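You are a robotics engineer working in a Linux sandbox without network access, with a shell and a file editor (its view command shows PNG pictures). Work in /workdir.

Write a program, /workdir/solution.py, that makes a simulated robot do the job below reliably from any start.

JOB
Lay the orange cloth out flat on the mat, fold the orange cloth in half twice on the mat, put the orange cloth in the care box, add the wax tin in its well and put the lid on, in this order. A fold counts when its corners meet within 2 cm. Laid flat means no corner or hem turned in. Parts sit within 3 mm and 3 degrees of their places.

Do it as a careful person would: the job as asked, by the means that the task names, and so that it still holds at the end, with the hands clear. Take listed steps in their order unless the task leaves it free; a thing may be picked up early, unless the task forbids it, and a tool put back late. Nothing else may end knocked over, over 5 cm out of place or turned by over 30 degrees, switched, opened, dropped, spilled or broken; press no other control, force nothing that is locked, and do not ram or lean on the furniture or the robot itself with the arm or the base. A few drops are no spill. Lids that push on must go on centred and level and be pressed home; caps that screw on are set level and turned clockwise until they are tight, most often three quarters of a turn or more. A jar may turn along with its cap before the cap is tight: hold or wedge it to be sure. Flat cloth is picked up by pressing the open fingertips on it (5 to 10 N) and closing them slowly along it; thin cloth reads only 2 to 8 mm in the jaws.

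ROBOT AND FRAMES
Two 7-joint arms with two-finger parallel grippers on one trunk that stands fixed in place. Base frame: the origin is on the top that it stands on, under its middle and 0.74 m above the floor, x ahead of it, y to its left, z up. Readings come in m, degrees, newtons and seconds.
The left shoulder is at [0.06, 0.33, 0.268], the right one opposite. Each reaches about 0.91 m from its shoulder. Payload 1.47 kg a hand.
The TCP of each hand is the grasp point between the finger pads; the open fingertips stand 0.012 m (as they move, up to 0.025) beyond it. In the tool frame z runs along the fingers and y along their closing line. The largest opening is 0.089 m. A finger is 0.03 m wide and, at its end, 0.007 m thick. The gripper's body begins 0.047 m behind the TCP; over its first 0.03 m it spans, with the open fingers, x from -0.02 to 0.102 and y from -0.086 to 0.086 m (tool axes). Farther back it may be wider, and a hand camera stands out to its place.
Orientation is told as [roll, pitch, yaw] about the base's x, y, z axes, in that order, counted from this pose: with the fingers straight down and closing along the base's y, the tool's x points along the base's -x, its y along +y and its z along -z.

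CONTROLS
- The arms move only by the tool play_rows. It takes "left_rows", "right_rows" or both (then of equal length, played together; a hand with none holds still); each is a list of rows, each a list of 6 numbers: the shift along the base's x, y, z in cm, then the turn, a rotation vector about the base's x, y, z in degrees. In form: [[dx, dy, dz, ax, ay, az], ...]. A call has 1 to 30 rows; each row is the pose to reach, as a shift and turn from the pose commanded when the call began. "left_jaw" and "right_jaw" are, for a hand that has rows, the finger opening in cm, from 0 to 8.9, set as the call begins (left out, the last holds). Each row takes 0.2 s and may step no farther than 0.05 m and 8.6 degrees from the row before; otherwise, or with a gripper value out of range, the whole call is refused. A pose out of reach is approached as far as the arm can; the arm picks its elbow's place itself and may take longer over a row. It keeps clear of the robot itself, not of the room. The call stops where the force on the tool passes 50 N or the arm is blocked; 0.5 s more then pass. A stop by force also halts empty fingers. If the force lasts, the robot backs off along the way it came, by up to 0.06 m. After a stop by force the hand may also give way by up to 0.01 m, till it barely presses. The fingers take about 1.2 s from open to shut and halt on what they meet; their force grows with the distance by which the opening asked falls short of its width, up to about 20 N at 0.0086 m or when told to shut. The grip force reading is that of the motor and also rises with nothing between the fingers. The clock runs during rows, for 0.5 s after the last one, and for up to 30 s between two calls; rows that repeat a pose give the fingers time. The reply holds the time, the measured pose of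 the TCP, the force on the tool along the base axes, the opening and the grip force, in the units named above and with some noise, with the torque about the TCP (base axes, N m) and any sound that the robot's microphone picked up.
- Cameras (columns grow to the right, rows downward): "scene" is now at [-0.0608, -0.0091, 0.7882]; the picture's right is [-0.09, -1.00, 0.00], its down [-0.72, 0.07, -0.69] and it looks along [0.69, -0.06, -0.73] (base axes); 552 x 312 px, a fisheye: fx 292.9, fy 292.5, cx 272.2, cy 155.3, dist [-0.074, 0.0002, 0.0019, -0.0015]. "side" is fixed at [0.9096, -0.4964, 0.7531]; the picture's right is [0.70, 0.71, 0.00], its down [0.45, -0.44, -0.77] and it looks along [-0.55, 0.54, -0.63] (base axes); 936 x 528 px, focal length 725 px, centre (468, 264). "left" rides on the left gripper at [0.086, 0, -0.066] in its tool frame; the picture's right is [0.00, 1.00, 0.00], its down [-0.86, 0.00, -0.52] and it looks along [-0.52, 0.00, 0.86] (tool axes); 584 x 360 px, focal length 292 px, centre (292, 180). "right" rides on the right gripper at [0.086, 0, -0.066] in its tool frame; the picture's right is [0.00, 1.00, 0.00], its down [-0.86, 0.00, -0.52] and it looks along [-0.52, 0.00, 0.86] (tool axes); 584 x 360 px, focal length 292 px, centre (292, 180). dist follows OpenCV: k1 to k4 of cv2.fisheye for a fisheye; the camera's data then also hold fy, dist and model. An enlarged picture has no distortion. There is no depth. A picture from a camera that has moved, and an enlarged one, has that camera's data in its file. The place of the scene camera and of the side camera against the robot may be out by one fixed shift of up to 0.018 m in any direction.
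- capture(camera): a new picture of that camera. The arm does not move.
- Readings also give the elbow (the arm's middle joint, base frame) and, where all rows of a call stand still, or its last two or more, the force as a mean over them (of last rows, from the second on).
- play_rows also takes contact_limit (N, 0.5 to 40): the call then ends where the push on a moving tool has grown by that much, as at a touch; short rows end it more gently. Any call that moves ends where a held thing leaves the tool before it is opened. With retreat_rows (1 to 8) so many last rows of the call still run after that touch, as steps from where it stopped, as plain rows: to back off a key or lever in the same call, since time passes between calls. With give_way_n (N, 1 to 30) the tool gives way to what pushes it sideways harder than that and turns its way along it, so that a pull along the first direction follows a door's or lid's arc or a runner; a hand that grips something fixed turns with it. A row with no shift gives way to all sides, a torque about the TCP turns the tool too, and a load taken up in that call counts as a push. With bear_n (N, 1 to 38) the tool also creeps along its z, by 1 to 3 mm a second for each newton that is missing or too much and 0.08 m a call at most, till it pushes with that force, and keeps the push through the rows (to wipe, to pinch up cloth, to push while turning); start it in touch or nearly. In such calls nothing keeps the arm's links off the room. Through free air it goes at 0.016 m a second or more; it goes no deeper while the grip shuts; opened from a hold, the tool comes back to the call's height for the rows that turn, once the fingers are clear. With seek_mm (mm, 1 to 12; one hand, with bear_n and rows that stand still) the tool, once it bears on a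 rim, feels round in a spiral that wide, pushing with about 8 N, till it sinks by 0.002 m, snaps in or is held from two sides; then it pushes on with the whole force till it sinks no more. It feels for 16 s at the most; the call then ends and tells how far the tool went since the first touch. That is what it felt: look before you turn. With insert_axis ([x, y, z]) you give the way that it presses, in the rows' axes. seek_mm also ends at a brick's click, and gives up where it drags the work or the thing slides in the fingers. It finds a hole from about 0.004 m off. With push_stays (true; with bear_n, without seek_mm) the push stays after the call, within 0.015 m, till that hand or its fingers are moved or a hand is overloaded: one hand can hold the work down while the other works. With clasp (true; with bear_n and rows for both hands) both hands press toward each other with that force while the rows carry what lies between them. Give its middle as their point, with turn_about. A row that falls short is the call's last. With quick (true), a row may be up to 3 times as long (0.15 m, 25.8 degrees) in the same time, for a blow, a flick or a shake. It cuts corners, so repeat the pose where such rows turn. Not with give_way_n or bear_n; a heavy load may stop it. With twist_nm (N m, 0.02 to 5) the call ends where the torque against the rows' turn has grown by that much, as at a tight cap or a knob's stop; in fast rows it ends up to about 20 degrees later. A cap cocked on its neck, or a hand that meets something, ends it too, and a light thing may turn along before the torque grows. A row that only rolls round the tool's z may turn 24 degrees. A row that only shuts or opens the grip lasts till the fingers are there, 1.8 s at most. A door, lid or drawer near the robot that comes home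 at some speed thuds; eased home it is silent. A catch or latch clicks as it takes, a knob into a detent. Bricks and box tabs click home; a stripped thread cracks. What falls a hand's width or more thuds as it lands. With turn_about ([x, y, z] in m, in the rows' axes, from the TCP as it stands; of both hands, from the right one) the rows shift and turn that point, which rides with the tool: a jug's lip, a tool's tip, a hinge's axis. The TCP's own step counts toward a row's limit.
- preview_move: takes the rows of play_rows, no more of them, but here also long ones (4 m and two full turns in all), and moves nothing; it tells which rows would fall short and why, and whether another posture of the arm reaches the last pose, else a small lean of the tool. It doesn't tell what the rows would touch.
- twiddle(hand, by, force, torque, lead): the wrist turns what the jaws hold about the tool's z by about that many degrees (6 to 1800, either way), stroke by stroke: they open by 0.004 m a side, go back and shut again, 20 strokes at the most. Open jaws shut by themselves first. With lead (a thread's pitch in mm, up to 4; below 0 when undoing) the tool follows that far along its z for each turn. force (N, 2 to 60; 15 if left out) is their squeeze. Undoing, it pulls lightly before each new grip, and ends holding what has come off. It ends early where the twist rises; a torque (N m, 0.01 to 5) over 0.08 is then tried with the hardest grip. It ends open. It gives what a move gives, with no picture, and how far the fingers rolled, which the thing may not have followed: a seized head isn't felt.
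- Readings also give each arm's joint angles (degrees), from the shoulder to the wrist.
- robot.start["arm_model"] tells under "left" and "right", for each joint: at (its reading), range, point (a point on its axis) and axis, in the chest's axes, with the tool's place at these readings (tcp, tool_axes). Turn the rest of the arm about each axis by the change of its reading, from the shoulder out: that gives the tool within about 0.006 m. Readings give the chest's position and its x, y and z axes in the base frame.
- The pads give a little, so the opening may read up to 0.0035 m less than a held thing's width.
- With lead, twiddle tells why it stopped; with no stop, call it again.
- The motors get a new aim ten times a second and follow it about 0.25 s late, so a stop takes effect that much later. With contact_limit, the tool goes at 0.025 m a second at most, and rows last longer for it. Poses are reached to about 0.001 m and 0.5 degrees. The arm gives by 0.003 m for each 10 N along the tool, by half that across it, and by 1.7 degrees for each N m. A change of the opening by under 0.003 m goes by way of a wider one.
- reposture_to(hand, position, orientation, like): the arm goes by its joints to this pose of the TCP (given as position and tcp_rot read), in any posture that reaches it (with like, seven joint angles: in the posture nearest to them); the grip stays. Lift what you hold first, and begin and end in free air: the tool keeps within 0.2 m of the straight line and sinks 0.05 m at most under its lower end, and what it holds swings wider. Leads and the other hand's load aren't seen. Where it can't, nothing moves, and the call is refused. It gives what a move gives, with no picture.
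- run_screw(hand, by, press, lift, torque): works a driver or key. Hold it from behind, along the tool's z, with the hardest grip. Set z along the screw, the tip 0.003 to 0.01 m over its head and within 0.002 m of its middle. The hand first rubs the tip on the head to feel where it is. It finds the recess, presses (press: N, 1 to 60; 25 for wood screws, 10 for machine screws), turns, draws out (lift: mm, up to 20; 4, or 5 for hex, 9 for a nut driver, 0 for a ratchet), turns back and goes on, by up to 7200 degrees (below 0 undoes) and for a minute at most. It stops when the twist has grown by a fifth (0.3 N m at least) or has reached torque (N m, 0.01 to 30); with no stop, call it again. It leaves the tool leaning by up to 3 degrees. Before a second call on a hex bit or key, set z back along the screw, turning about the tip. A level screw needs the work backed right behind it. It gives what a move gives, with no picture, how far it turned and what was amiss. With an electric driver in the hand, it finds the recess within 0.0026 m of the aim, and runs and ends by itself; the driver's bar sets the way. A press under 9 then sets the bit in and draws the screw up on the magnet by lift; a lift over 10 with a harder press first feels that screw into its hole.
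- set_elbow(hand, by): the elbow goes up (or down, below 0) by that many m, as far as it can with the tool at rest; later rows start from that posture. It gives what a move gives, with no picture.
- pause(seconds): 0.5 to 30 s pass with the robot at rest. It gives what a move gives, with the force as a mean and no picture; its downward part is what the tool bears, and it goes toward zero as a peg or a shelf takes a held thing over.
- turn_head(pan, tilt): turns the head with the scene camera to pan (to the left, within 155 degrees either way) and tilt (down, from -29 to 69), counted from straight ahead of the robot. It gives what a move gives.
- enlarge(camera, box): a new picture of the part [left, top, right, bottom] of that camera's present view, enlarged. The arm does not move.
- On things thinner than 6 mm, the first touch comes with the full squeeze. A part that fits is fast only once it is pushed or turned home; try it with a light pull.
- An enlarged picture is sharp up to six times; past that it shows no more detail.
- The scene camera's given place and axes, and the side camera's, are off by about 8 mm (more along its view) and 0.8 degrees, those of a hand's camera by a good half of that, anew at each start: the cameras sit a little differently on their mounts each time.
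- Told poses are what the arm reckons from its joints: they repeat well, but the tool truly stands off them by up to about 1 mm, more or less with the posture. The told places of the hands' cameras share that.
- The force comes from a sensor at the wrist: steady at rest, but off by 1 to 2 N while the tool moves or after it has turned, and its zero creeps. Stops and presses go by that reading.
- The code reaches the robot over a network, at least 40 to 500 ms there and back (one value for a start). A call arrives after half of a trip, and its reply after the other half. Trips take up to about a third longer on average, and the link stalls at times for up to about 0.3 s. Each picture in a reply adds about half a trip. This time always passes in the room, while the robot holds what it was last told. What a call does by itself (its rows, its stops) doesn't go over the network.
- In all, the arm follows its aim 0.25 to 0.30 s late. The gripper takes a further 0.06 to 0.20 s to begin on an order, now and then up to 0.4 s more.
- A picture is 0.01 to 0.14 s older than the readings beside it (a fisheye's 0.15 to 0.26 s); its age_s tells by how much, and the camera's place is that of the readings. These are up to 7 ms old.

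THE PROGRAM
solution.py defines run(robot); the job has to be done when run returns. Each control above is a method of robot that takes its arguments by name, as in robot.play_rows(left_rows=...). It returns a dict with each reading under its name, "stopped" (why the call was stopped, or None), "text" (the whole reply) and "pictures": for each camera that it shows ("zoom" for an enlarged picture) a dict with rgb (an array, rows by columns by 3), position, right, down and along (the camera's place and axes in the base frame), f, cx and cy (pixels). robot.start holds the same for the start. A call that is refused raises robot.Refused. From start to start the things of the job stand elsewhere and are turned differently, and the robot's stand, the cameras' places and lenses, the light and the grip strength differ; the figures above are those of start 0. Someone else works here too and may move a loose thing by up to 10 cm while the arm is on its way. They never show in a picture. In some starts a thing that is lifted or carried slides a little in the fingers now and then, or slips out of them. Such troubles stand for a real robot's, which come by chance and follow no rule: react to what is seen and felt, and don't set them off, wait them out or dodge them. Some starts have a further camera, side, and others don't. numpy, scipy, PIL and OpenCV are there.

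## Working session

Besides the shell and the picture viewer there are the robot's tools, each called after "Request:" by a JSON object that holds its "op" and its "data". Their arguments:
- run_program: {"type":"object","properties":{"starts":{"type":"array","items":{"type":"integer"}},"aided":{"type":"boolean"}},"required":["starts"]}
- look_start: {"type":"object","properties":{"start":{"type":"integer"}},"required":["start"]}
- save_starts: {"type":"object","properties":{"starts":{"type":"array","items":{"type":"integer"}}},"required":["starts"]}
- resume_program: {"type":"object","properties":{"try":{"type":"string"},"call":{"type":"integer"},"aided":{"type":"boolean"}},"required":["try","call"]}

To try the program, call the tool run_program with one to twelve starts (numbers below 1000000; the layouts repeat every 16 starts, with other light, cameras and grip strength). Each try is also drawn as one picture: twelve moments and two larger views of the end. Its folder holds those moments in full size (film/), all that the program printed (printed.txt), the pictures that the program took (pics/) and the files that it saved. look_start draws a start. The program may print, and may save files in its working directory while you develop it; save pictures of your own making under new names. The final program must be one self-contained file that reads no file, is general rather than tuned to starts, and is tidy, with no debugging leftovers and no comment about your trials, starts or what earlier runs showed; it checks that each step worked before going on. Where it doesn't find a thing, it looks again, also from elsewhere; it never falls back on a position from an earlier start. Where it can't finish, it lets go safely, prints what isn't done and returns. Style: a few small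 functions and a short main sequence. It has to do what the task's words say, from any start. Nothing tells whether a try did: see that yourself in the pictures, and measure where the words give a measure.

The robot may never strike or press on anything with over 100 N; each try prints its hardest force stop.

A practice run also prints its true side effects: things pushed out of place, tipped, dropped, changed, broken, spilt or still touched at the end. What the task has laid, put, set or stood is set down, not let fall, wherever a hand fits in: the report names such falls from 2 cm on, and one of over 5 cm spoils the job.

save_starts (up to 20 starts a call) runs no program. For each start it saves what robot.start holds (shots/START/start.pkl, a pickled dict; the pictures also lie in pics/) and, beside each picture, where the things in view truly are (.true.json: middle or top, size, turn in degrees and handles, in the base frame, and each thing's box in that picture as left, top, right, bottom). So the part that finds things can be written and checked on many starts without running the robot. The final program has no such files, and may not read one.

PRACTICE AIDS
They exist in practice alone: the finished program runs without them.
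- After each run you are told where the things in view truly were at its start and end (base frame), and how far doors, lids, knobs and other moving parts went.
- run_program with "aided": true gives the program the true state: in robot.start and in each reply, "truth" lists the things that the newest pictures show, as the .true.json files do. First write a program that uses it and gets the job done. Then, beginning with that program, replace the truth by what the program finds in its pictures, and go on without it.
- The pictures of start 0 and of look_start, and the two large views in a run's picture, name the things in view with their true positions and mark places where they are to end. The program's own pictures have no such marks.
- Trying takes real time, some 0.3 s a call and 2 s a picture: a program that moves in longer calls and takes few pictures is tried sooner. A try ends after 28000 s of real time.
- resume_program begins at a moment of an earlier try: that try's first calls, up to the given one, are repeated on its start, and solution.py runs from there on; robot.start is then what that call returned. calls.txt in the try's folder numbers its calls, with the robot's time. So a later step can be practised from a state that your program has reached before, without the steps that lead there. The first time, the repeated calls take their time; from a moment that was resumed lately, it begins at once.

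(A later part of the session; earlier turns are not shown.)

View /workdir/tmp/m.png

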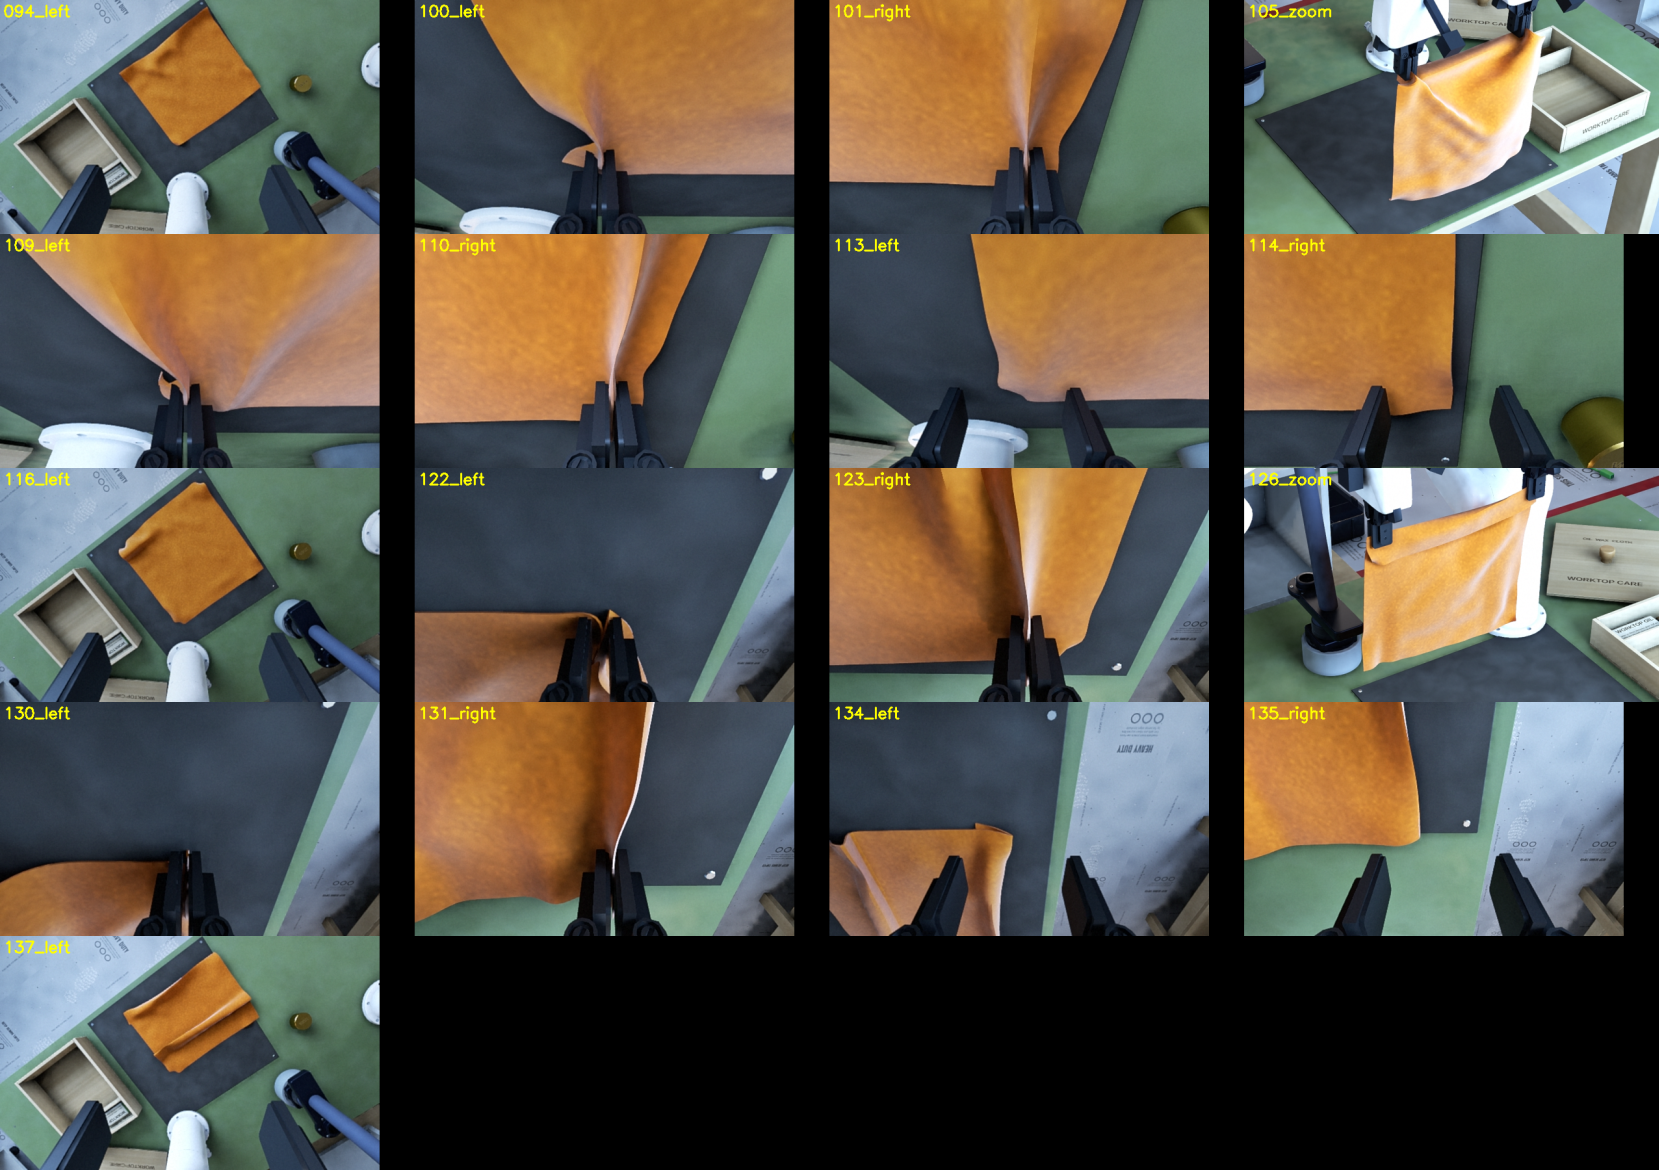

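```bash
cd /workdir && ls && ls src runs && cat mk.sh && cat src/lib0.py src/lib1.py
```

```text
__pycache__
dbg.py
mk.sh
mont.py
pics
runs
shots
solution.py
src
start0
tmp
tools.py
runs:
002_start4
003_start4
004_start4
005_start0
005_start1
005_start12
005_start2
005_start4
005_start9
006_start4
007_start0
007_start1
007_start11
007_start2
007_start4
007_start9
008_start9
009_start9
010_start9
011_start9
012_start9
013_start9

src:
e1.py
e10.py
e2.py
e3.py
e4.py
e5.py
e6.py
e7.py
e8.py
e9.py
lib0.py
lib1.py
lib2.py
lib3.py
lib4.py
#!/bin/bash
cd /workdir; cat "$@" > solution.py; python3 -m py_compile solution.py; date +%T
import numpy as np, cv2, json, time, pickle
from scipy.spatial.transform import Rotation as Rot, Slerp
np.set_printoptions(precision=4, suppress=True, linewidth=160)
SH={'left':np.array([.06,.33]),'right':np.array([.06,-.33])}
R0=np.diag([-1.,1,-1])
def wrap(a): return (a+180)%360-180
def u(a): a=np.radians(a); return np.array([np.cos(a),np.sin(a),0.])
def ang(v): return np.degrees(np.arctan2(v[1],v[0]))
def down(phi,tilt=0,toward=None):
    """camera side toward phi; fingers lean by tilt toward heading `toward`"""
    R=Rot.from_euler('z',phi+180,degrees=True).as_matrix()@R0
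    if tilt:
        t=phi if toward is None else toward
        R=Rot.from_rotvec(np.radians(tilt)*u(t-90)).as_matrix()@R
    return R
class B:
    def __init__(s,robot):
        s.r=robot; s.st=robot.start; s.truth=robot.start.get('truth')
    def upd(s,r):
        if 'left_position' in r:
            s.st=r; _tr.write('%.1f '%r['clock']+' | '.join('%s %s F%s o%s q%s'%tuple(r[h+k] for k in ('_position','_tcp_rot','_contact_force','_opening','_joint angles')) for h in SH)+'\n'); _tr.flush()
        if r.get('stopped'): print('   STOP',r['clock'],r['stopped'][:110])
        return r
    def p(s,h): return np.array(s.st[h+'_position'],float)
    def R(s,h): return Rot.from_euler('xyz',s.st[h+'_tcp_rot'],degrees=True).as_matrix()@R0
    def az(s,h,p=None): return ang((s.p(h) if p is None else np.array(p))[:2]-SH[h])
    def show(s,tag=''):
        for h in SH: print(tag,h,'t',s.st['clock'],s.st[h+'_position'],s.st[h+'_tcp_rot'],'F',s.st[h+'_contact_force'],'open',s.st[h+'_opening'],s.st[h+'_gripper_force'],'q',s.st[h+'_joint angles'])
    def play(s,paths,jaw=None,**kw):
        n=len(next(iter(paths.values())))
        base={h:(s.p(h),s.R(h)) for h in paths}
        for i in range(0,n,30):
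            a={}
            for h,P in paths.items():
                p0,Ra=base[h]
                a[h+'_rows']=[[*((p-p0)*100),*Rot.from_matrix(R@Ra.T).as_rotvec(degrees=True)] for p,R in P[i:i+30]]
                a[h+'_rows']=np.round(a[h+'_rows'],3).tolist()
                if jaw and h in jaw and i==0: a[h+'_jaw']=jaw[h]*100
                base[h]=P[min(i+29,n-1)]
            r=s.upd(s.r.play_rows(**a,**kw))
            if r['stopped']: break
        return r
    def line(s,way,step=.04,astep=8,jaw=None,**kw):
        """way: {hand:[(p,R or None),...]}"""
        cur={h:(s.p(h),s.R(h)) for h in way}; paths={h:[] for h in way}
        for k in range(len(next(iter(way.values())))):
            nx={h:(np.array(way[h][k][0],float),cur[h][1] if way[h][k][1] is None else way[h][k][1]) for h in way}
            n=max(1,*[int(np.ceil(max(np.linalg.norm(nx[h][0]-cur[h][0])/step,np.degrees(Rot.from_matrix(nx[h][1]@cur[h][1].T).magnitude())/astep))) for h in way])
            for h in way:
                rv=Rot.from_matrix(nx[h][1]@cur[h][1].T).as_rotvec()
                for t in np.arange(1,n+1)/n:
                    paths[h].append((cur[h][0]+(nx[h][0]-cur[h][0])*t,Rot.from_rotvec(rv*t).as_matrix()@cur[h][1]))
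            cur=nx
        return s.play(paths,jaw,**kw)
    def split(s,R):
        z=R[:,2]; ax=np.cross([0,0,-1.],z); n=np.linalg.norm(ax)
        rv=ax/n*np.arctan2(n,-z[2]) if n>1e-9 else np.zeros(3)
        return ang((Rot.from_rotvec(-rv).as_matrix()@R)[:,0]),rv
    def travel(s,goals,jaw=None,step=.04):
        """polar way round the shoulder, wrist turn kept within range"""
        f={};n=1
        for h,(p,R) in goals.items():
            p=np.array(p,float); p0=s.p(h); ph0,rv0=s.split(s.R(h)); ph1,rv1=s.split(R)
            a0,a1=s.az(h),s.az(h,p); j7=s.st[h+'_joint angles'][6]*(1 if h=='left' else -1)
            r0=j7+wrap(ph0-a0-j7); r1=wrap(ph1-a1)
            A=np.array([np.linalg.norm(p0[:2]-SH[h]),a0,p0[2],r0,*rv0]); Bq=np.array([np.linalg.norm(p[:2]-SH[h]),a1,p[2],r1,*rv1])
            def at(t,A=A,Bq=Bq,h=h):
                q=A+(Bq-A)*t
                return np.array([*SH[h],q[2]])+q[0]*u(q[1]),Rot.from_rotvec(q[4:]).as_matrix()@down(q[1]+q[3])
            f[h]=at
            P=[at(t) for t in np.linspace(0,1,21)]
            n=max(n,int(np.ceil(20*max(max(np.linalg.norm(b[0]-a[0])/step,np.degrees(Rot.from_matrix(b[1]@a[1].T).magnitude())/8) for a,b in zip(P,P[1:])))))
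        return s.play({h:[f[h](t) for t in np.arange(1,n+1)/n] for h in goals},jaw)
    def rows(s,h,rows,jaw=None,**kw):
        a={h+'_rows':rows}
        if jaw is not None: a[h+'_jaw']=jaw*100
        return s.upd(s.r.play_rows(**a,**kw))
    def cap(s,c):
        r=s.r.capture(camera=c); s.truth=r.get('truth',s.truth); return r['pictures'][c]
    def zoom(s,c,box):
        r=s.r.enlarge(camera=c,box=[int(b) for b in box]); s.truth=r.get('truth',s.truth); return r['pictures']['zoom']
    def thing(s,n):
        return [t for t in s.truth if t['name']==n][-1]
def lookpose(target,dist,phi,slant=0):
    """TCP pose whose camera looks at target from dist; slant 0 = straight down"""
    R=down(phi,31.2-slant)
    al=R@np.array([-.518,0,.855]); c=np.array(target)-al*dist
    return c-R@np.array([.086,0,-.066]),R
Z=[0,0,0,0,0,0]
_log=open('log.txt','w'); _tr=open('trace.txt','w')
_print=print
def print(*a): _print(*a,file=_log,flush=True)
L=0.30
UP=np.array([0,0,1.])
def v3(p,z): return np.array([p[0],p[1],z],float)
def unit(v): return v/np.linalg.norm(v)
def lean(h,p,phi):
    d=np.array(p[:2])-SH[h]; r=np.linalg.norm(d); az=ang(d)
    if r<.195: return down(phi,np.degrees(np.arcsin((.195-r)/.25)),az+180)
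    for t in np.arange(0,60,.5):
        a=np.radians(t); wr=r-.247*np.sin(a)-.076*np.cos(a); wz=p[2]+.247*np.cos(a)-.076*np.sin(a)-.268
        if np.hypot(wr,wz)<.625: break
    return down(phi,t,az)
def project(pic,P):
    d=np.asarray(P,float)-pic['position']; z=d@pic['along']
    return np.stack([pic['f']*(d@pic['right'])/z+pic['cx'],pic['f']*(d@pic['down'])/z+pic['cy']],-1)
def ray(pic,uv):
    uv=np.asarray(uv,float)
    return pic['along']+((uv[...,0]-pic['cx'])/pic['f'])[...,None]*pic['right']+((uv[...,1]-pic['cy'])/pic['f'])[...,None]*pic['down']
def onplane(pic,uv,z):
    d=ray(pic,uv); return pic['position']+d*((z-pic['position'][2])/d[...,2])[...,None]
def orange(rgb):
    f=cv2.GaussianBlur(rgb,(0,0),.8).astype(np.float32)+4; r,g,bl=f[...,0],f[...,1],f[...,2]
    return ((r>1.15*g)&(r>1.5*bl)&(g>bl*.95)&(g>.25*r)).astype(np.uint8)
class Top:
    """top view, 1 mm a pixel; up is +x, left is +y"""
    def __init__(s,pic,c,z=.006,half=.3):
        s.c=np.array(c[:2],float); s.n=int(half*2000); s.half=half; s.z=z
        j,i=np.meshgrid(np.arange(s.n),np.arange(s.n))
        uv=project(pic,np.dstack([s.xy(np.dstack([j,i])),np.full(i.shape,z)])).astype(np.float32)
        s.rgb=cv2.remap(pic['rgb'],uv[...,0]-.5,uv[...,1]-.5,cv2.INTER_LINEAR)
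        m=cv2.morphologyEx(orange(s.rgb),cv2.MORPH_CLOSE,np.ones((5,5),np.uint8))
        m=cv2.morphologyEx(m,cv2.MORPH_OPEN,np.ones((3,3),np.uint8))
        cs=cv2.findContours(m,cv2.RETR_EXTERNAL,cv2.CHAIN_APPROX_NONE)[0]
        k=max(cs,key=cv2.contourArea); s.mask=cv2.drawContours(np.zeros_like(m),[k],-1,1,-1)
        s.area=s.mask.sum()*1e-6; s.out=s.xy(k[:,0]); s.mid=s.xy(np.argwhere(s.mask).mean(0)[::-1])
    def xy(s,px): px=np.asarray(px,float); return s.c+s.half-px[...,::-1]/1000
    def px(s,xy): return ((s.c+s.half-np.asarray(xy,float)[...,:2])*1000)[...,::-1]
def resample(P,step=.002):
    P=np.vstack([P,P[:1]]); d=np.r_[0,np.cumsum(np.linalg.norm(np.diff(P,axis=0),axis=1))]
    t=np.arange(0,d[-1],step); return np.c_[np.interp(t,d,P[:,0]),np.interp(t,d,P[:,1])]
def cross(a,b): return a[...,0]*b[...,1]-a[...,1]*b[...,0]
def tips(top):
    P=resample(top.out)
    if cross(P,np.roll(P,-1,0)).sum()<0: P=P[::-1]
    def angle(k):
        a=np.roll(P,k,0)-P; c=np.roll(P,-k,0)-P
        return np.degrees(np.arctan2(cross(c,a),(a*c).sum(1)))%360,np.degrees(np.arctan2(c[:,1],c[:,0]))
    a1,_=angle(8); a2,d2=angle(20); sc=(a1+a2)/2; out=[]
    for i in range(len(P)):
        if sc[i]<140 and sc[i]<=sc[np.arange(i-12,i+13)%len(P)].min():
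            out.append(dict(p=P[i],a=a2[i],a1=a1[i],b=u(d2[i]+a2[i]/2)[:2],i=i))
    return out,P
N=[0]
def debug(b,top,T,marks=(),txt=''):
    im=top.rgb.copy(); I=lambda p:tuple(int(x) for x in top.px(p))
    for t in T: cv2.putText(im,'%d'%t['a'],I(t['p']-t['b']*.02),0,.5,(255,255,255),1)
    try:
        for k,c in enumerate(b.thing('orange cloth')['own_corners']): cv2.circle(im,I(c),5,(0,255,255),1); cv2.putText(im,str(k),tuple(np.add(I(c),(6,12))),0,.45,(0,255,255),1)
    except Exception: pass
    for p,phi in marks:
        for sg in (-1,1):
            q=np.array(p[:2])+sg*u(phi+90)[:2]*.026; cv2.line(im,I(q-u(phi)[:2]*.015),I(q+u(phi)[:2]*.015),(255,0,255),4)
    cv2.putText(im,txt,(5,590),0,.9,(255,255,0),2)
    cv2.imwrite('dbg_%02d.png'%N[0],im[...,::-1]); N[0]+=1
PARK={'left':([.33,.42,.3],20),'right':([.3,-.3,.3],0)}
def look(b,c,h='left',height=.54):
    o='right' if h=='left' else 'left'
    phi=b.az(h,c); R=down(phi,21); p=v3(c,height)-R@np.array([.086,0,-.066])
    b.travel({h:(p,R),o:(PARK[o][0],down(PARK[o][1]))},step=.05,jaw={h:.089})
    pic=b.cap(h); top=Top(pic,c)
    try:
        t=b.thing('orange cloth'); print('  cloth',t['own_corners'],t['lies_open'],t['top_z'],'area %.3f'%(top.area/L/L),'t',b.st['clock'])
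    except Exception: pass
    return top
def pinch(b,spots,w=.045,force=6):
    b.travel({h:(v3(s[0],.09),lean(h,v3(s[0],.09),s[1])) for h,s in spots.items()},jaw={h:w for h in spots},step=.05)
    b.line({h:[(v3(s[0],.027),lean(h,v3(s[0],.027),s[1]))] for h,s in spots.items()},step=.025)
    b.upd(b.r.play_rows(**{h+'_rows':[Z]*3 for h in spots},bear_n=force)); z=[(b.p(h)[2],b.st[h+'_contact_force'][2]) for h in spots]
    b.upd(b.r.play_rows(**{h+'_rows':[Z]*5 for h in spots},**{h+'_jaw':0 for h in spots},bear_n=force))
    print('  pinch',z,[(b.p(h)[2],b.st[h+'_contact_force'][2],b.st[h+'_opening']) for h in spots],b.st['clock'])
    return all(b.st[h+'_opening']>.0007 for h in spots)
def release(b,hs,w=.04):
    b.upd(b.r.play_rows(**{h+'_rows':[Z]*2 for h in hs},**{h+'_jaw':w*100 for h in hs}))
    b.line({h:[(b.p(h)+UP*.1,None)] for h in hs},step=.035)
def pick_phi(b,h,p,axis):
    return min([axis,axis+180],key=lambda a:abs(wrap(a-b.az(h,p))))
def drag1(b,h,p,phi,end,d,w):
    """pinch at p, lift, lay down along d to end"""
    if not pinch(b,{h:(p,phi)},w): release(b,[h]); return False
    b.line({h:[(v3(p,.2),None)]},step=.05)
    s=v3(end-d*.42,.45); phi=b.az(h,(s[:2]+end)/2); phi=pick_phi(b,h,(s[:2]+end)/2,ang(d))
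    b.travel({h:(s,lean(h,s,phi))},step=.05)
    W=[v3(end-d*k,z) for k,z in ((.36,.38),(.2,.2),(.07,.07),(0,.04))]
    b.line({h:[(q,lean(h,q,phi)) for q in W]},step=.04)
    release(b,[h]); return True
def pair_path(b,keys,phis,step=.04,**kw):
    """keys: (centre3, heading right->left, span); phis: hand turn against the heading"""
    way={h:[] for h in SH}
    for c,th,sp in keys:
        for h,sg in (('left',1),('right',-1)):
            p=c+sg*u(th)*sp/2; way[h].append((p,lean(h,p,th+phis[h])))
    return b.line(way,step=step,**kw)
def lay2(b,pr,pl,O,es,side):
    """side: +1 when the cloth's body lies toward heading+90 (the robot's side)"""
    th=ang(pl-pr); th=es+wrap(th-es); sp=np.linalg.norm(pl-pr); c=(pl+pr)/2
    best=None
    for ol in (0,180):
        for orr in (0,180):
            m=max(abs(wrap(th+ol-b.az('left',pl))),abs(wrap(th+ol-b.az('left',pl))+es-th+b.az('left',pl)+20),abs(wrap(th+orr-b.az('right',pr))),abs(wrap(th+orr-b.az('right',pr))+es-th+b.az('right',pr)-50))
            m+=100*(ol==180 and orr==0)
            if best is None or m<best[0]: best=(m,{'left':ol,'right':orr})
    phis=best[1]
    if not pinch(b,{'left':(pl,th+phis['left']),'right':(pr,th+phis['right'])}): release(b,SH); return False
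    d=-side*u(es+90)[:2]; mid=O+u(es-90)[:2]*.02
    keys=[(v3(c,.15),th,sp)]+[(v3(c+(mid-c)*t,.2+.17*t),th+(es-th)*t,sp) for t in (.33,.66,1)]
    pair_path(b,keys,phis,.05)
    if sp<.215: pair_path(b,[(v3(mid,.37),es,sp)],phis)
    r=pair_path(b,[(v3(mid,.37),es,.40)],phis,.01,contact_limit=3)
    sp2=np.linalg.norm(b.p('left')-b.p('right')); print('  span %.3f -> %.3f'%(sp,sp2),[(b.st[h+'_contact_force'],b.st[h+'_opening']) for h in SH],b.st['clock'])
    sp=sp2-.012
    b.upd(b.r.turn_head(pan=10,tilt=52)) if N[0]<0 else 0
    b.cap('side'); print('  hang',b.thing('orange cloth')['own_corners'],b.p('left'),b.p('right'))
    end=O+d*.122
    sh=-u(es)[:2]*.0
    keys=[(v3(end-d*k,z),es,sp) for k,z in ((.29,.35),(.27,.29),(.2,.2),(.11,.11),(.04,.05),(0,.032))]
    pair_path(b,keys,phis,.035)
    release(b,SH); return True
```

```bash
cd /workdir && cat src/lib2.py src/lib3.py src/lib4.py src/e4.py src/e10.py; cat dbg.py tools.py mont.py
```

```text
def sidezoom(b,p,half=.07):
    if not hasattr(b,'sp'): b.sp=b.cap('side')
    c=project(b.sp,np.array(p,float)); d=np.linalg.norm(b.sp['position']-p); k=half*b.sp['f']/d
    return b.zoom('side',[max(0,c[0]-k*1.77),max(0,c[1]-k),min(935,c[0]+k*1.77),min(527,c[1]+k)])
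def own(b,tag=''):
    t=b.thing('orange cloth'); print('  own',tag,t['own_corners'],t['lies_open'],t['top_z']); return np.array(t['own_corners'])
def both(b,hs,rows,jaw=None,**kw):
    a={h+'_rows':np.round(rows[h] if isinstance(rows,dict) else rows,3).tolist() for h in hs}
    if jaw is not None: a.update({h+'_jaw':jaw*100 for h in hs})
    return b.upd(b.r.play_rows(**a,**kw))
def slide(v,n): return [[v[0]*100*(k+1)/n,v[1]*100*(k+1)/n,0,0,0,0] for k in range(n)]
def st(b,tag): print('  ',tag,[(b.st[h+'_position'],b.st[h+'_contact_force'],b.st[h+'_opening']) for h in SH],b.st['clock'])
def tpinch(b,spots,w,F,steps=1,roll=0,tag=''):
    """spots {hand:(xy, closing heading from outer to inner finger)}"""
    G={}
    for h,(p,c) in spots.items():
        phi=pick_phi(b,h,p,c+90); R=lean(h,v3(p,.027),phi); G[h]=(p,Rot.from_rotvec(np.radians(roll)*u(c-90)).as_matrix()@R)
    b.travel({h:(v3(p,.07),R) for h,(p,R) in G.items()},jaw={h:w for h in spots},step=.05)
    ext=.025-.013*(w/.089)**3
    b.line({h:[(v3(p,ext+.006),R)] for h,(p,R) in G.items()},step=.025)
    both(b,G,[Z]*3,bear_n=F); z=[(float(b.p(h)[2]),b.st[h+'_contact_force'][2]) for h in G]; t0=b.st['clock']
    for k in range(steps): both(b,G,[Z]*(5 if steps==1 else 1),jaw=w*(1-(k+1)/steps),bear_n=F)
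    print(tag,'w',w,'F',F,'steps',steps,'roll',roll,z,'->',[(float(b.p(h)[2]),b.st[h+'_contact_force'][2],b.st[h+'_opening']) for h in G],round(b.st['clock']-t0,1))
    for h in G: b.cap(h)
    both(b,G,[Z]*4,jaw=w,bear_n=4)
    b.line({h:[(v3(b.p(h),.07),None)] for h in G},step=.035)
    for h in G: b.cap(h)

def wipe(b,spots,F=3,w=0.,n=5):
    """spots {hand:(xy, vector, phi)}"""
    ext=.025-.013*(w/.089)**3
    b.travel({h:(v3(s[0],.06),lean(h,v3(s[0],.03),s[2])) for h,s in spots.items()},jaw={h:w for h in spots},step=.05)
    b.line({h:[(v3(s[0],ext+.006),None)] for h,s in spots.items()},step=.025)
    both(b,spots,[Z]*2,bear_n=F); f0=[(float(b.p(h)[2]),b.st[h+'_contact_force']) for h in spots]
    both(b,spots,{h:slide(s[1],n) for h,s in spots.items()},bear_n=F)
    print('wipe',f0,[(float(b.p(h)[2]),b.st[h+'_contact_force']) for h in spots])
    b.line({h:[(v3(b.p(h),.07),None)] for h in spots},step=.035)
    for h in spots: b.cap(h)
    own(b)
def reach(h,p,R):
    z=R[:,2]; w=np.array(p)-.247*z-[*SH[h],.268]; rad=w-z*(w@z)
    return np.linalg.norm(w-.076*unit(rad))
def pitched(h,p,phi):
    for t in sorted(np.arange(-45,46,1.),key=abs):
        R=down(phi,t)
        if .165<reach(h,p,R)<.63: return R
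    return None
def lean(h,p,phi):
    az=ang(np.array(p[:2])-SH[h])
    for t in sorted(np.arange(-50,50.1,.5),key=abs):
        R=down(phi,t,az)
        if .175<reach(h,p,R)<.625: return R
    return down(phi)
def ext(w): return .025-.013*(w/.089)**3
def try_pinch(b,h,p,c,w,F,steps=1,roll=0,push=0,tag='',keep=False):
    """c: closing heading, outer finger to inner finger"""
    phi=pick_phi(b,h,p,c+90); R=pitched(h,v3(p,.03),phi); Rr=Rot.from_rotvec(np.radians(roll)*u(c-90)).as_matrix()@R
    tipoff=R[:,2]*ext(w); low=abs(R[2,0])*.015+np.radians(abs(roll))*(w/2+.007)
    q=v3(p,.006+low)-tipoff
    b.travel({h:(q+UP*.035,Rr)},jaw={h:w},step=.05); b.line({h:[(q,None)]},step=.02)
    both(b,[h],[Z]*2,bear_n=F); z=(float(b.p(h)[2]),b.st[h+'_contact_force'][2]); t0=b.st['clock']
    if push: both(b,[h],slide(u(c)*push,3),bear_n=F)
    for k in range(steps): both(b,[h],[Z]*(4 if steps==1 else 1),jaw=w*(1-(k+1)/steps),bear_n=F)
    o=b.st[h+'_opening']
    print(h,tag,'w',w,'F',F,'steps',steps,'roll',roll,'push',push,z,'->',(float(b.p(h)[2]),b.st[h+'_contact_force'][2]),'OPEN',o,round(b.st['clock']-t0,1))
    b.cap(h)
    if o<.001: b.line({h:[(b.p(h)+UP*.03,None)]})
    return o>=.001
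def tcp_for(p,R,w,gap):
    return v3(p,.0045+gap+abs(R[2,0])*.015)-R[:,2]*ext(w)
def pinch(b,spots,w=.06,F=9):
    G={h:(p,pitched(h,v3(p,.03),phi)) for h,(p,phi) in spots.items()}
    b.travel({h:(tcp_for(p,R,w,.05),R) for h,(p,R) in G.items()},jaw={h:w for h in spots},step=.05)
    b.line({h:[(tcp_for(p,R,w,.002),R)] for h,(p,R) in G.items()},step=.025)
    both(b,G,[Z]*2,bear_n=F); z=[(float(b.p(h)[2]),b.st[h+'_contact_force'][2]) for h in G]; t0=b.st['clock']
    both(b,G,[Z]*4,jaw=0,bear_n=F)
    print('  pinch',z,'->',[(float(b.p(h)[2]),b.st[h+'_contact_force'][2],b.st[h+'_opening']) for h in G],round(b.st['clock']-t0,1))
    return all(b.st[h+'_opening']>.001 for h in spots)
def pair_path(b,keys,phis,step=.04,**kw):
    way={h:[] for h in SH}
    for k,(c,th,sp) in enumerate(keys):
        for h,sg in (('left',1),('right',-1)):
            p=c+sg*u(th)*sp/2; R=pitched(h,p+UP*.025,th+phis[h]) if c[2]<.03 else None
            if R is None: R=lean(h,p+UP*.025,th+phis[h])
            way[h].append((p-R[:,2]*.025+UP*abs(R[2,0])*.015*(c[2]<.03),R))
    return b.line(way,step=step,**kw)
def lay_edge(b,cr,cl,O,es,side,mode,w=.06,pics=True):
    e=unit(cl-cr); th=ang(e); n=side*u(th+90)[:2]
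    ins,fw=(w/2+.008,.013) if mode=='par' else (.013,w/2+.008)
    pr,pl=cr+e*ins+n*fw,cl-e*ins+n*fw
    phis={'left':-90,'right':-90} if mode=='par' else {'left':0,'right':0}
    ok=pinch(b,{'left':(pl,th+phis['left']),'right':(pr,th+phis['right'])},w)
    if pics: b.cap('left');b.cap('right')
    if not ok: release(b,SH); return
    sp=np.linalg.norm(pl-pr); c=(pl+pr)/2; d=-side*u(es+90)[:2]; end=O+d*(.137 if mode=='par' else .083); mid=O-d*.15
    sp0=sp
    if mode=='par': sp=L-2*(w+.008)
    else: sp=L-2*ins-.003
    pair_path(b,[(v3(c+(mid-c)*.3,.15),th,min(sp0,sp+.02)),(v3(mid,.32),es,sp)],phis,.05)
    pair_path(b,[(v3(mid,.32),es,sp+.07)],phis,.007,contact_limit=1); st(b,'taut')
    sp=np.linalg.norm((b.p('left')+b.R('left')[:,2]*.025)-(b.p('right')+b.R('right')[:,2]*.025))-.004; print(sp0,sp)
    if pics: sidezoom(b,v3(mid,.2),.18); own(b,'hang')
    E=u(es)[:2]; T=np.linalg.norm(end-mid)
    last=[(v3(end,.02),es,sp),(v3(end,.006),es,sp-.016)] if mode=='par' else [(v3(end+d*.008,.02),es,sp),(v3(end,.006),es,sp)]
    pair_path(b,[(v3(end-d*T*k,z),es,sp) for k,z in ((.9,.26),(.65,.17),(.35,.085),(.1,.03))]+last,phis,.035)
    both(b,SH,[Z]*2,bear_n=9); st(b,'down')
    if pics: b.cap('left');b.cap('right'); own(b,'down')
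    out={h:(sg*E*.045+d*.008 if mode=='par' else d*.042+sg*E*.006) for h,sg in (('left',1),('right',-1))}
    both(b,SH,{h:[r[:2]+[-.35*((k+1)/6)**2]+r[3:] for k,r in enumerate(slide(out[h],6))] for h in SH},jaw=w,bear_n=9); st(b,'open')
    b.line({h:[(b.p(h)+UP*.06,None)] for h in SH},step=.035)
    if pics: b.cap('left');b.cap('right')
    top=look(b,O); debug(b,top,tips(top)[0]); return top
def run(robot):
    b=B(robot); t0=time.time()
    cc=np.array(b.thing('orange cloth')['centre'])[:2]; mt=b.thing('mat'); m=np.array(mt['top'])[:2]; es=mt['yaw']
    O=m if es<60 else m+[.03,-.035]
    top=look(b,cc,'right',.45); T,P=tips(top)
    t=min([t for t in T if np.linalg.norm(t['p']-SH['right'])>.17],key=lambda t:t['a']-300*np.linalg.norm(t['p']-top.mid))
    p=t['p']+t['b']*.03; phi=pick_phi(b,'right',p,ang(t['b'])); debug(b,top,T,[(p,phi)],'heap')
    y=np.array([0,1.]); K=np.array([O[0],O[1]-.03])
    drag1(b,'right',p,phi,K+y*.17,y,.06); last=('one',y)
    for it in range(5):
        top=look(b,O); T,P=tips(top)
        (_,_),(w,hh),_=cv2.minAreaRect((top.out*1000).astype(np.float32)); print('  rect',round(w),round(hh))
        if top.area>.95*L*L and it>0: debug(b,top,T,[],'flat'); break
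        span=max(np.linalg.norm(s['p']-t['p']) for s in T for t in T)
        if last[0]=='one' and span<.35 and it==0:
            t=min(T,key=lambda t:t['p']@last[1]+t['a']*.0005); p=t['p']+t['b']*.035
            phi=pick_phi(b,'right',p,ang(t['b'])); debug(b,top,T,[(p,phi)],'one')
            drag1(b,'right',p,phi,K+y*.17,y,.05); continue
        best=None
        for s in T:
            for t in T:
                v=t['p']-s['p']; d=np.linalg.norm(v)
                if not .2<d<.33 or abs(wrap(ang(v)-(es+90)/2))>75: continue
                off=cross(unit(v),P-s['p']); side=1 if off.mean()>0 else -1; bulge=(-side*off).max()
                cost=abs(d-.295)/.04+(max(0,s['a']-95)+max(0,t['a']-95))/20+bulge/.03
                if last[0]=='two': cost+=(max(0,80-s['a'])+max(0,80-t['a']))/20+(side==last[1])*1.5
                if best is None or cost<best[0]: best=(cost,s,t,side)
        if best is None:
            t=min(T,key=lambda t:t['p'][1]+t['a']*.0005); p=t['p']+t['b']*.035
            phi=pick_phi(b,'right',p,ang(t['b'])); debug(b,top,T,[(p,phi)],'one')
            drag1(b,'right',p,phi,K+y*.17,y,.05); last=('one',y); continue
        cost,s,t,side=best; pr,pl=s['p']+s['b']*.04,t['p']+t['b']*.04; th=ang(pl-pr)
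        debug(b,top,T,[(pr,th),(pl,th)],'two %.1f'%cost); print('two',cost,side)
        lay2(b,pr,pl,O,es,side); last=('two',side)
    else:
        top=look(b,O); debug(b,top,tips(top)[0],[],'end')
    print('real',time.time()-t0)
def run(robot):
    b=B(robot); b.st=robot.play_rows(left_rows=[Z]); O=np.array([.325,.14]); es=90
    b.cap('left'); C=own(b)
    lay_edge(b,C[0][:2],C[1][:2]+[0,.006],O,es,-1,'par')
    C=own(b)
    lay_edge(b,C[3][:2],C[2][:2],O,es,1,'perp')
import sys,cv2,glob,os,numpy as np
# usage: dbg.py runprefix size [pattern] [starts]
pre=sys.argv[1]; S=int(sys.argv[2]); pat=sys.argv[3] if len(sys.argv)>3 else 'dbg_*.png'
ds=sorted(glob.glob(f'/workdir/runs/{pre}_start*'),key=lambda d:int(d.split('start')[-1]))
if len(sys.argv)>4: ds=[d for d in ds if d.split('start')[-1] in sys.argv[4].split(',')]
rows=[]
for d in ds:
    ims=[cv2.resize(cv2.imread(f),(S,S),interpolation=cv2.INTER_AREA) for p in pat.split(',') for f in sorted(glob.glob(d+'/'+p))]
    if ims: cv2.putText(ims[0],d.split('start')[-1],(3,18),0,.6,(0,255,255),2); rows.append(ims)
per=max(1,1950//S); lines=[[]]
for r in rows:
    if lines[-1] and len(lines[-1])+len(r)>per: lines.append([])
    for im in r:
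        if len(lines[-1])==per: lines.append([])
        lines[-1].append(im)
n=max(len(l) for l in lines)
cv2.imwrite('/workdir/tmp/m.png',np.vstack([np.hstack(l+[np.zeros((S,S,3),np.uint8)]*(n-len(l))) for l in lines]))
import cv2, numpy as np, pickle, json, glob
def montage(imgs, cols, path, scale=1.0, labels=None):
    h=max(i.shape[0] for i in imgs); w=max(i.shape[1] for i in imgs)
    rows=(len(imgs)+cols-1)//cols
    M=np.zeros((rows*h,cols*w,3),np.uint8)
    for k,i in enumerate(imgs):
        if i.ndim==2: i=np.dstack([i]*3)
        i=np.ascontiguousarray(i).copy()
        if labels: cv2.putText(i,str(labels[k]),(5,25),0,0.8,(255,255,0),2)
        M[(k//cols)*h:(k//cols)*h+i.shape[0],(k%cols)*w:(k%cols)*w+i.shape[1]]=i
    if scale!=1: M=cv2.resize(M,None,fx=scale,fy=scale,interpolation=cv2.INTER_AREA if scale<1 else cv2.INTER_CUBIC)
    cv2.imwrite(path,M[...,::-1])
def start(i): return pickle.load(open(f'/workdir/shots/{i}/start.pkl','rb'))
import sys,cv2,glob,os
from tools import montage
# usage: mont.py cols scale files...
cols=int(sys.argv[1]); sc=float(sys.argv[2]); fs=[g for f in sys.argv[3:] for g in sorted(glob.glob(f))]
ims=[cv2.imread(f)[...,::-1] for f in fs]
h=min(i.shape[0] for i in ims) if os.environ.get('MINH') else 360
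ims=[cv2.resize(i,None,fx=h/i.shape[0],fy=h/i.shape[0],interpolation=cv2.INTER_AREA) for i in ims]
montage(ims,cols,'/workdir/tmp/m.png',sc,[os.path.basename(f)[:-4] for f in fs])
```

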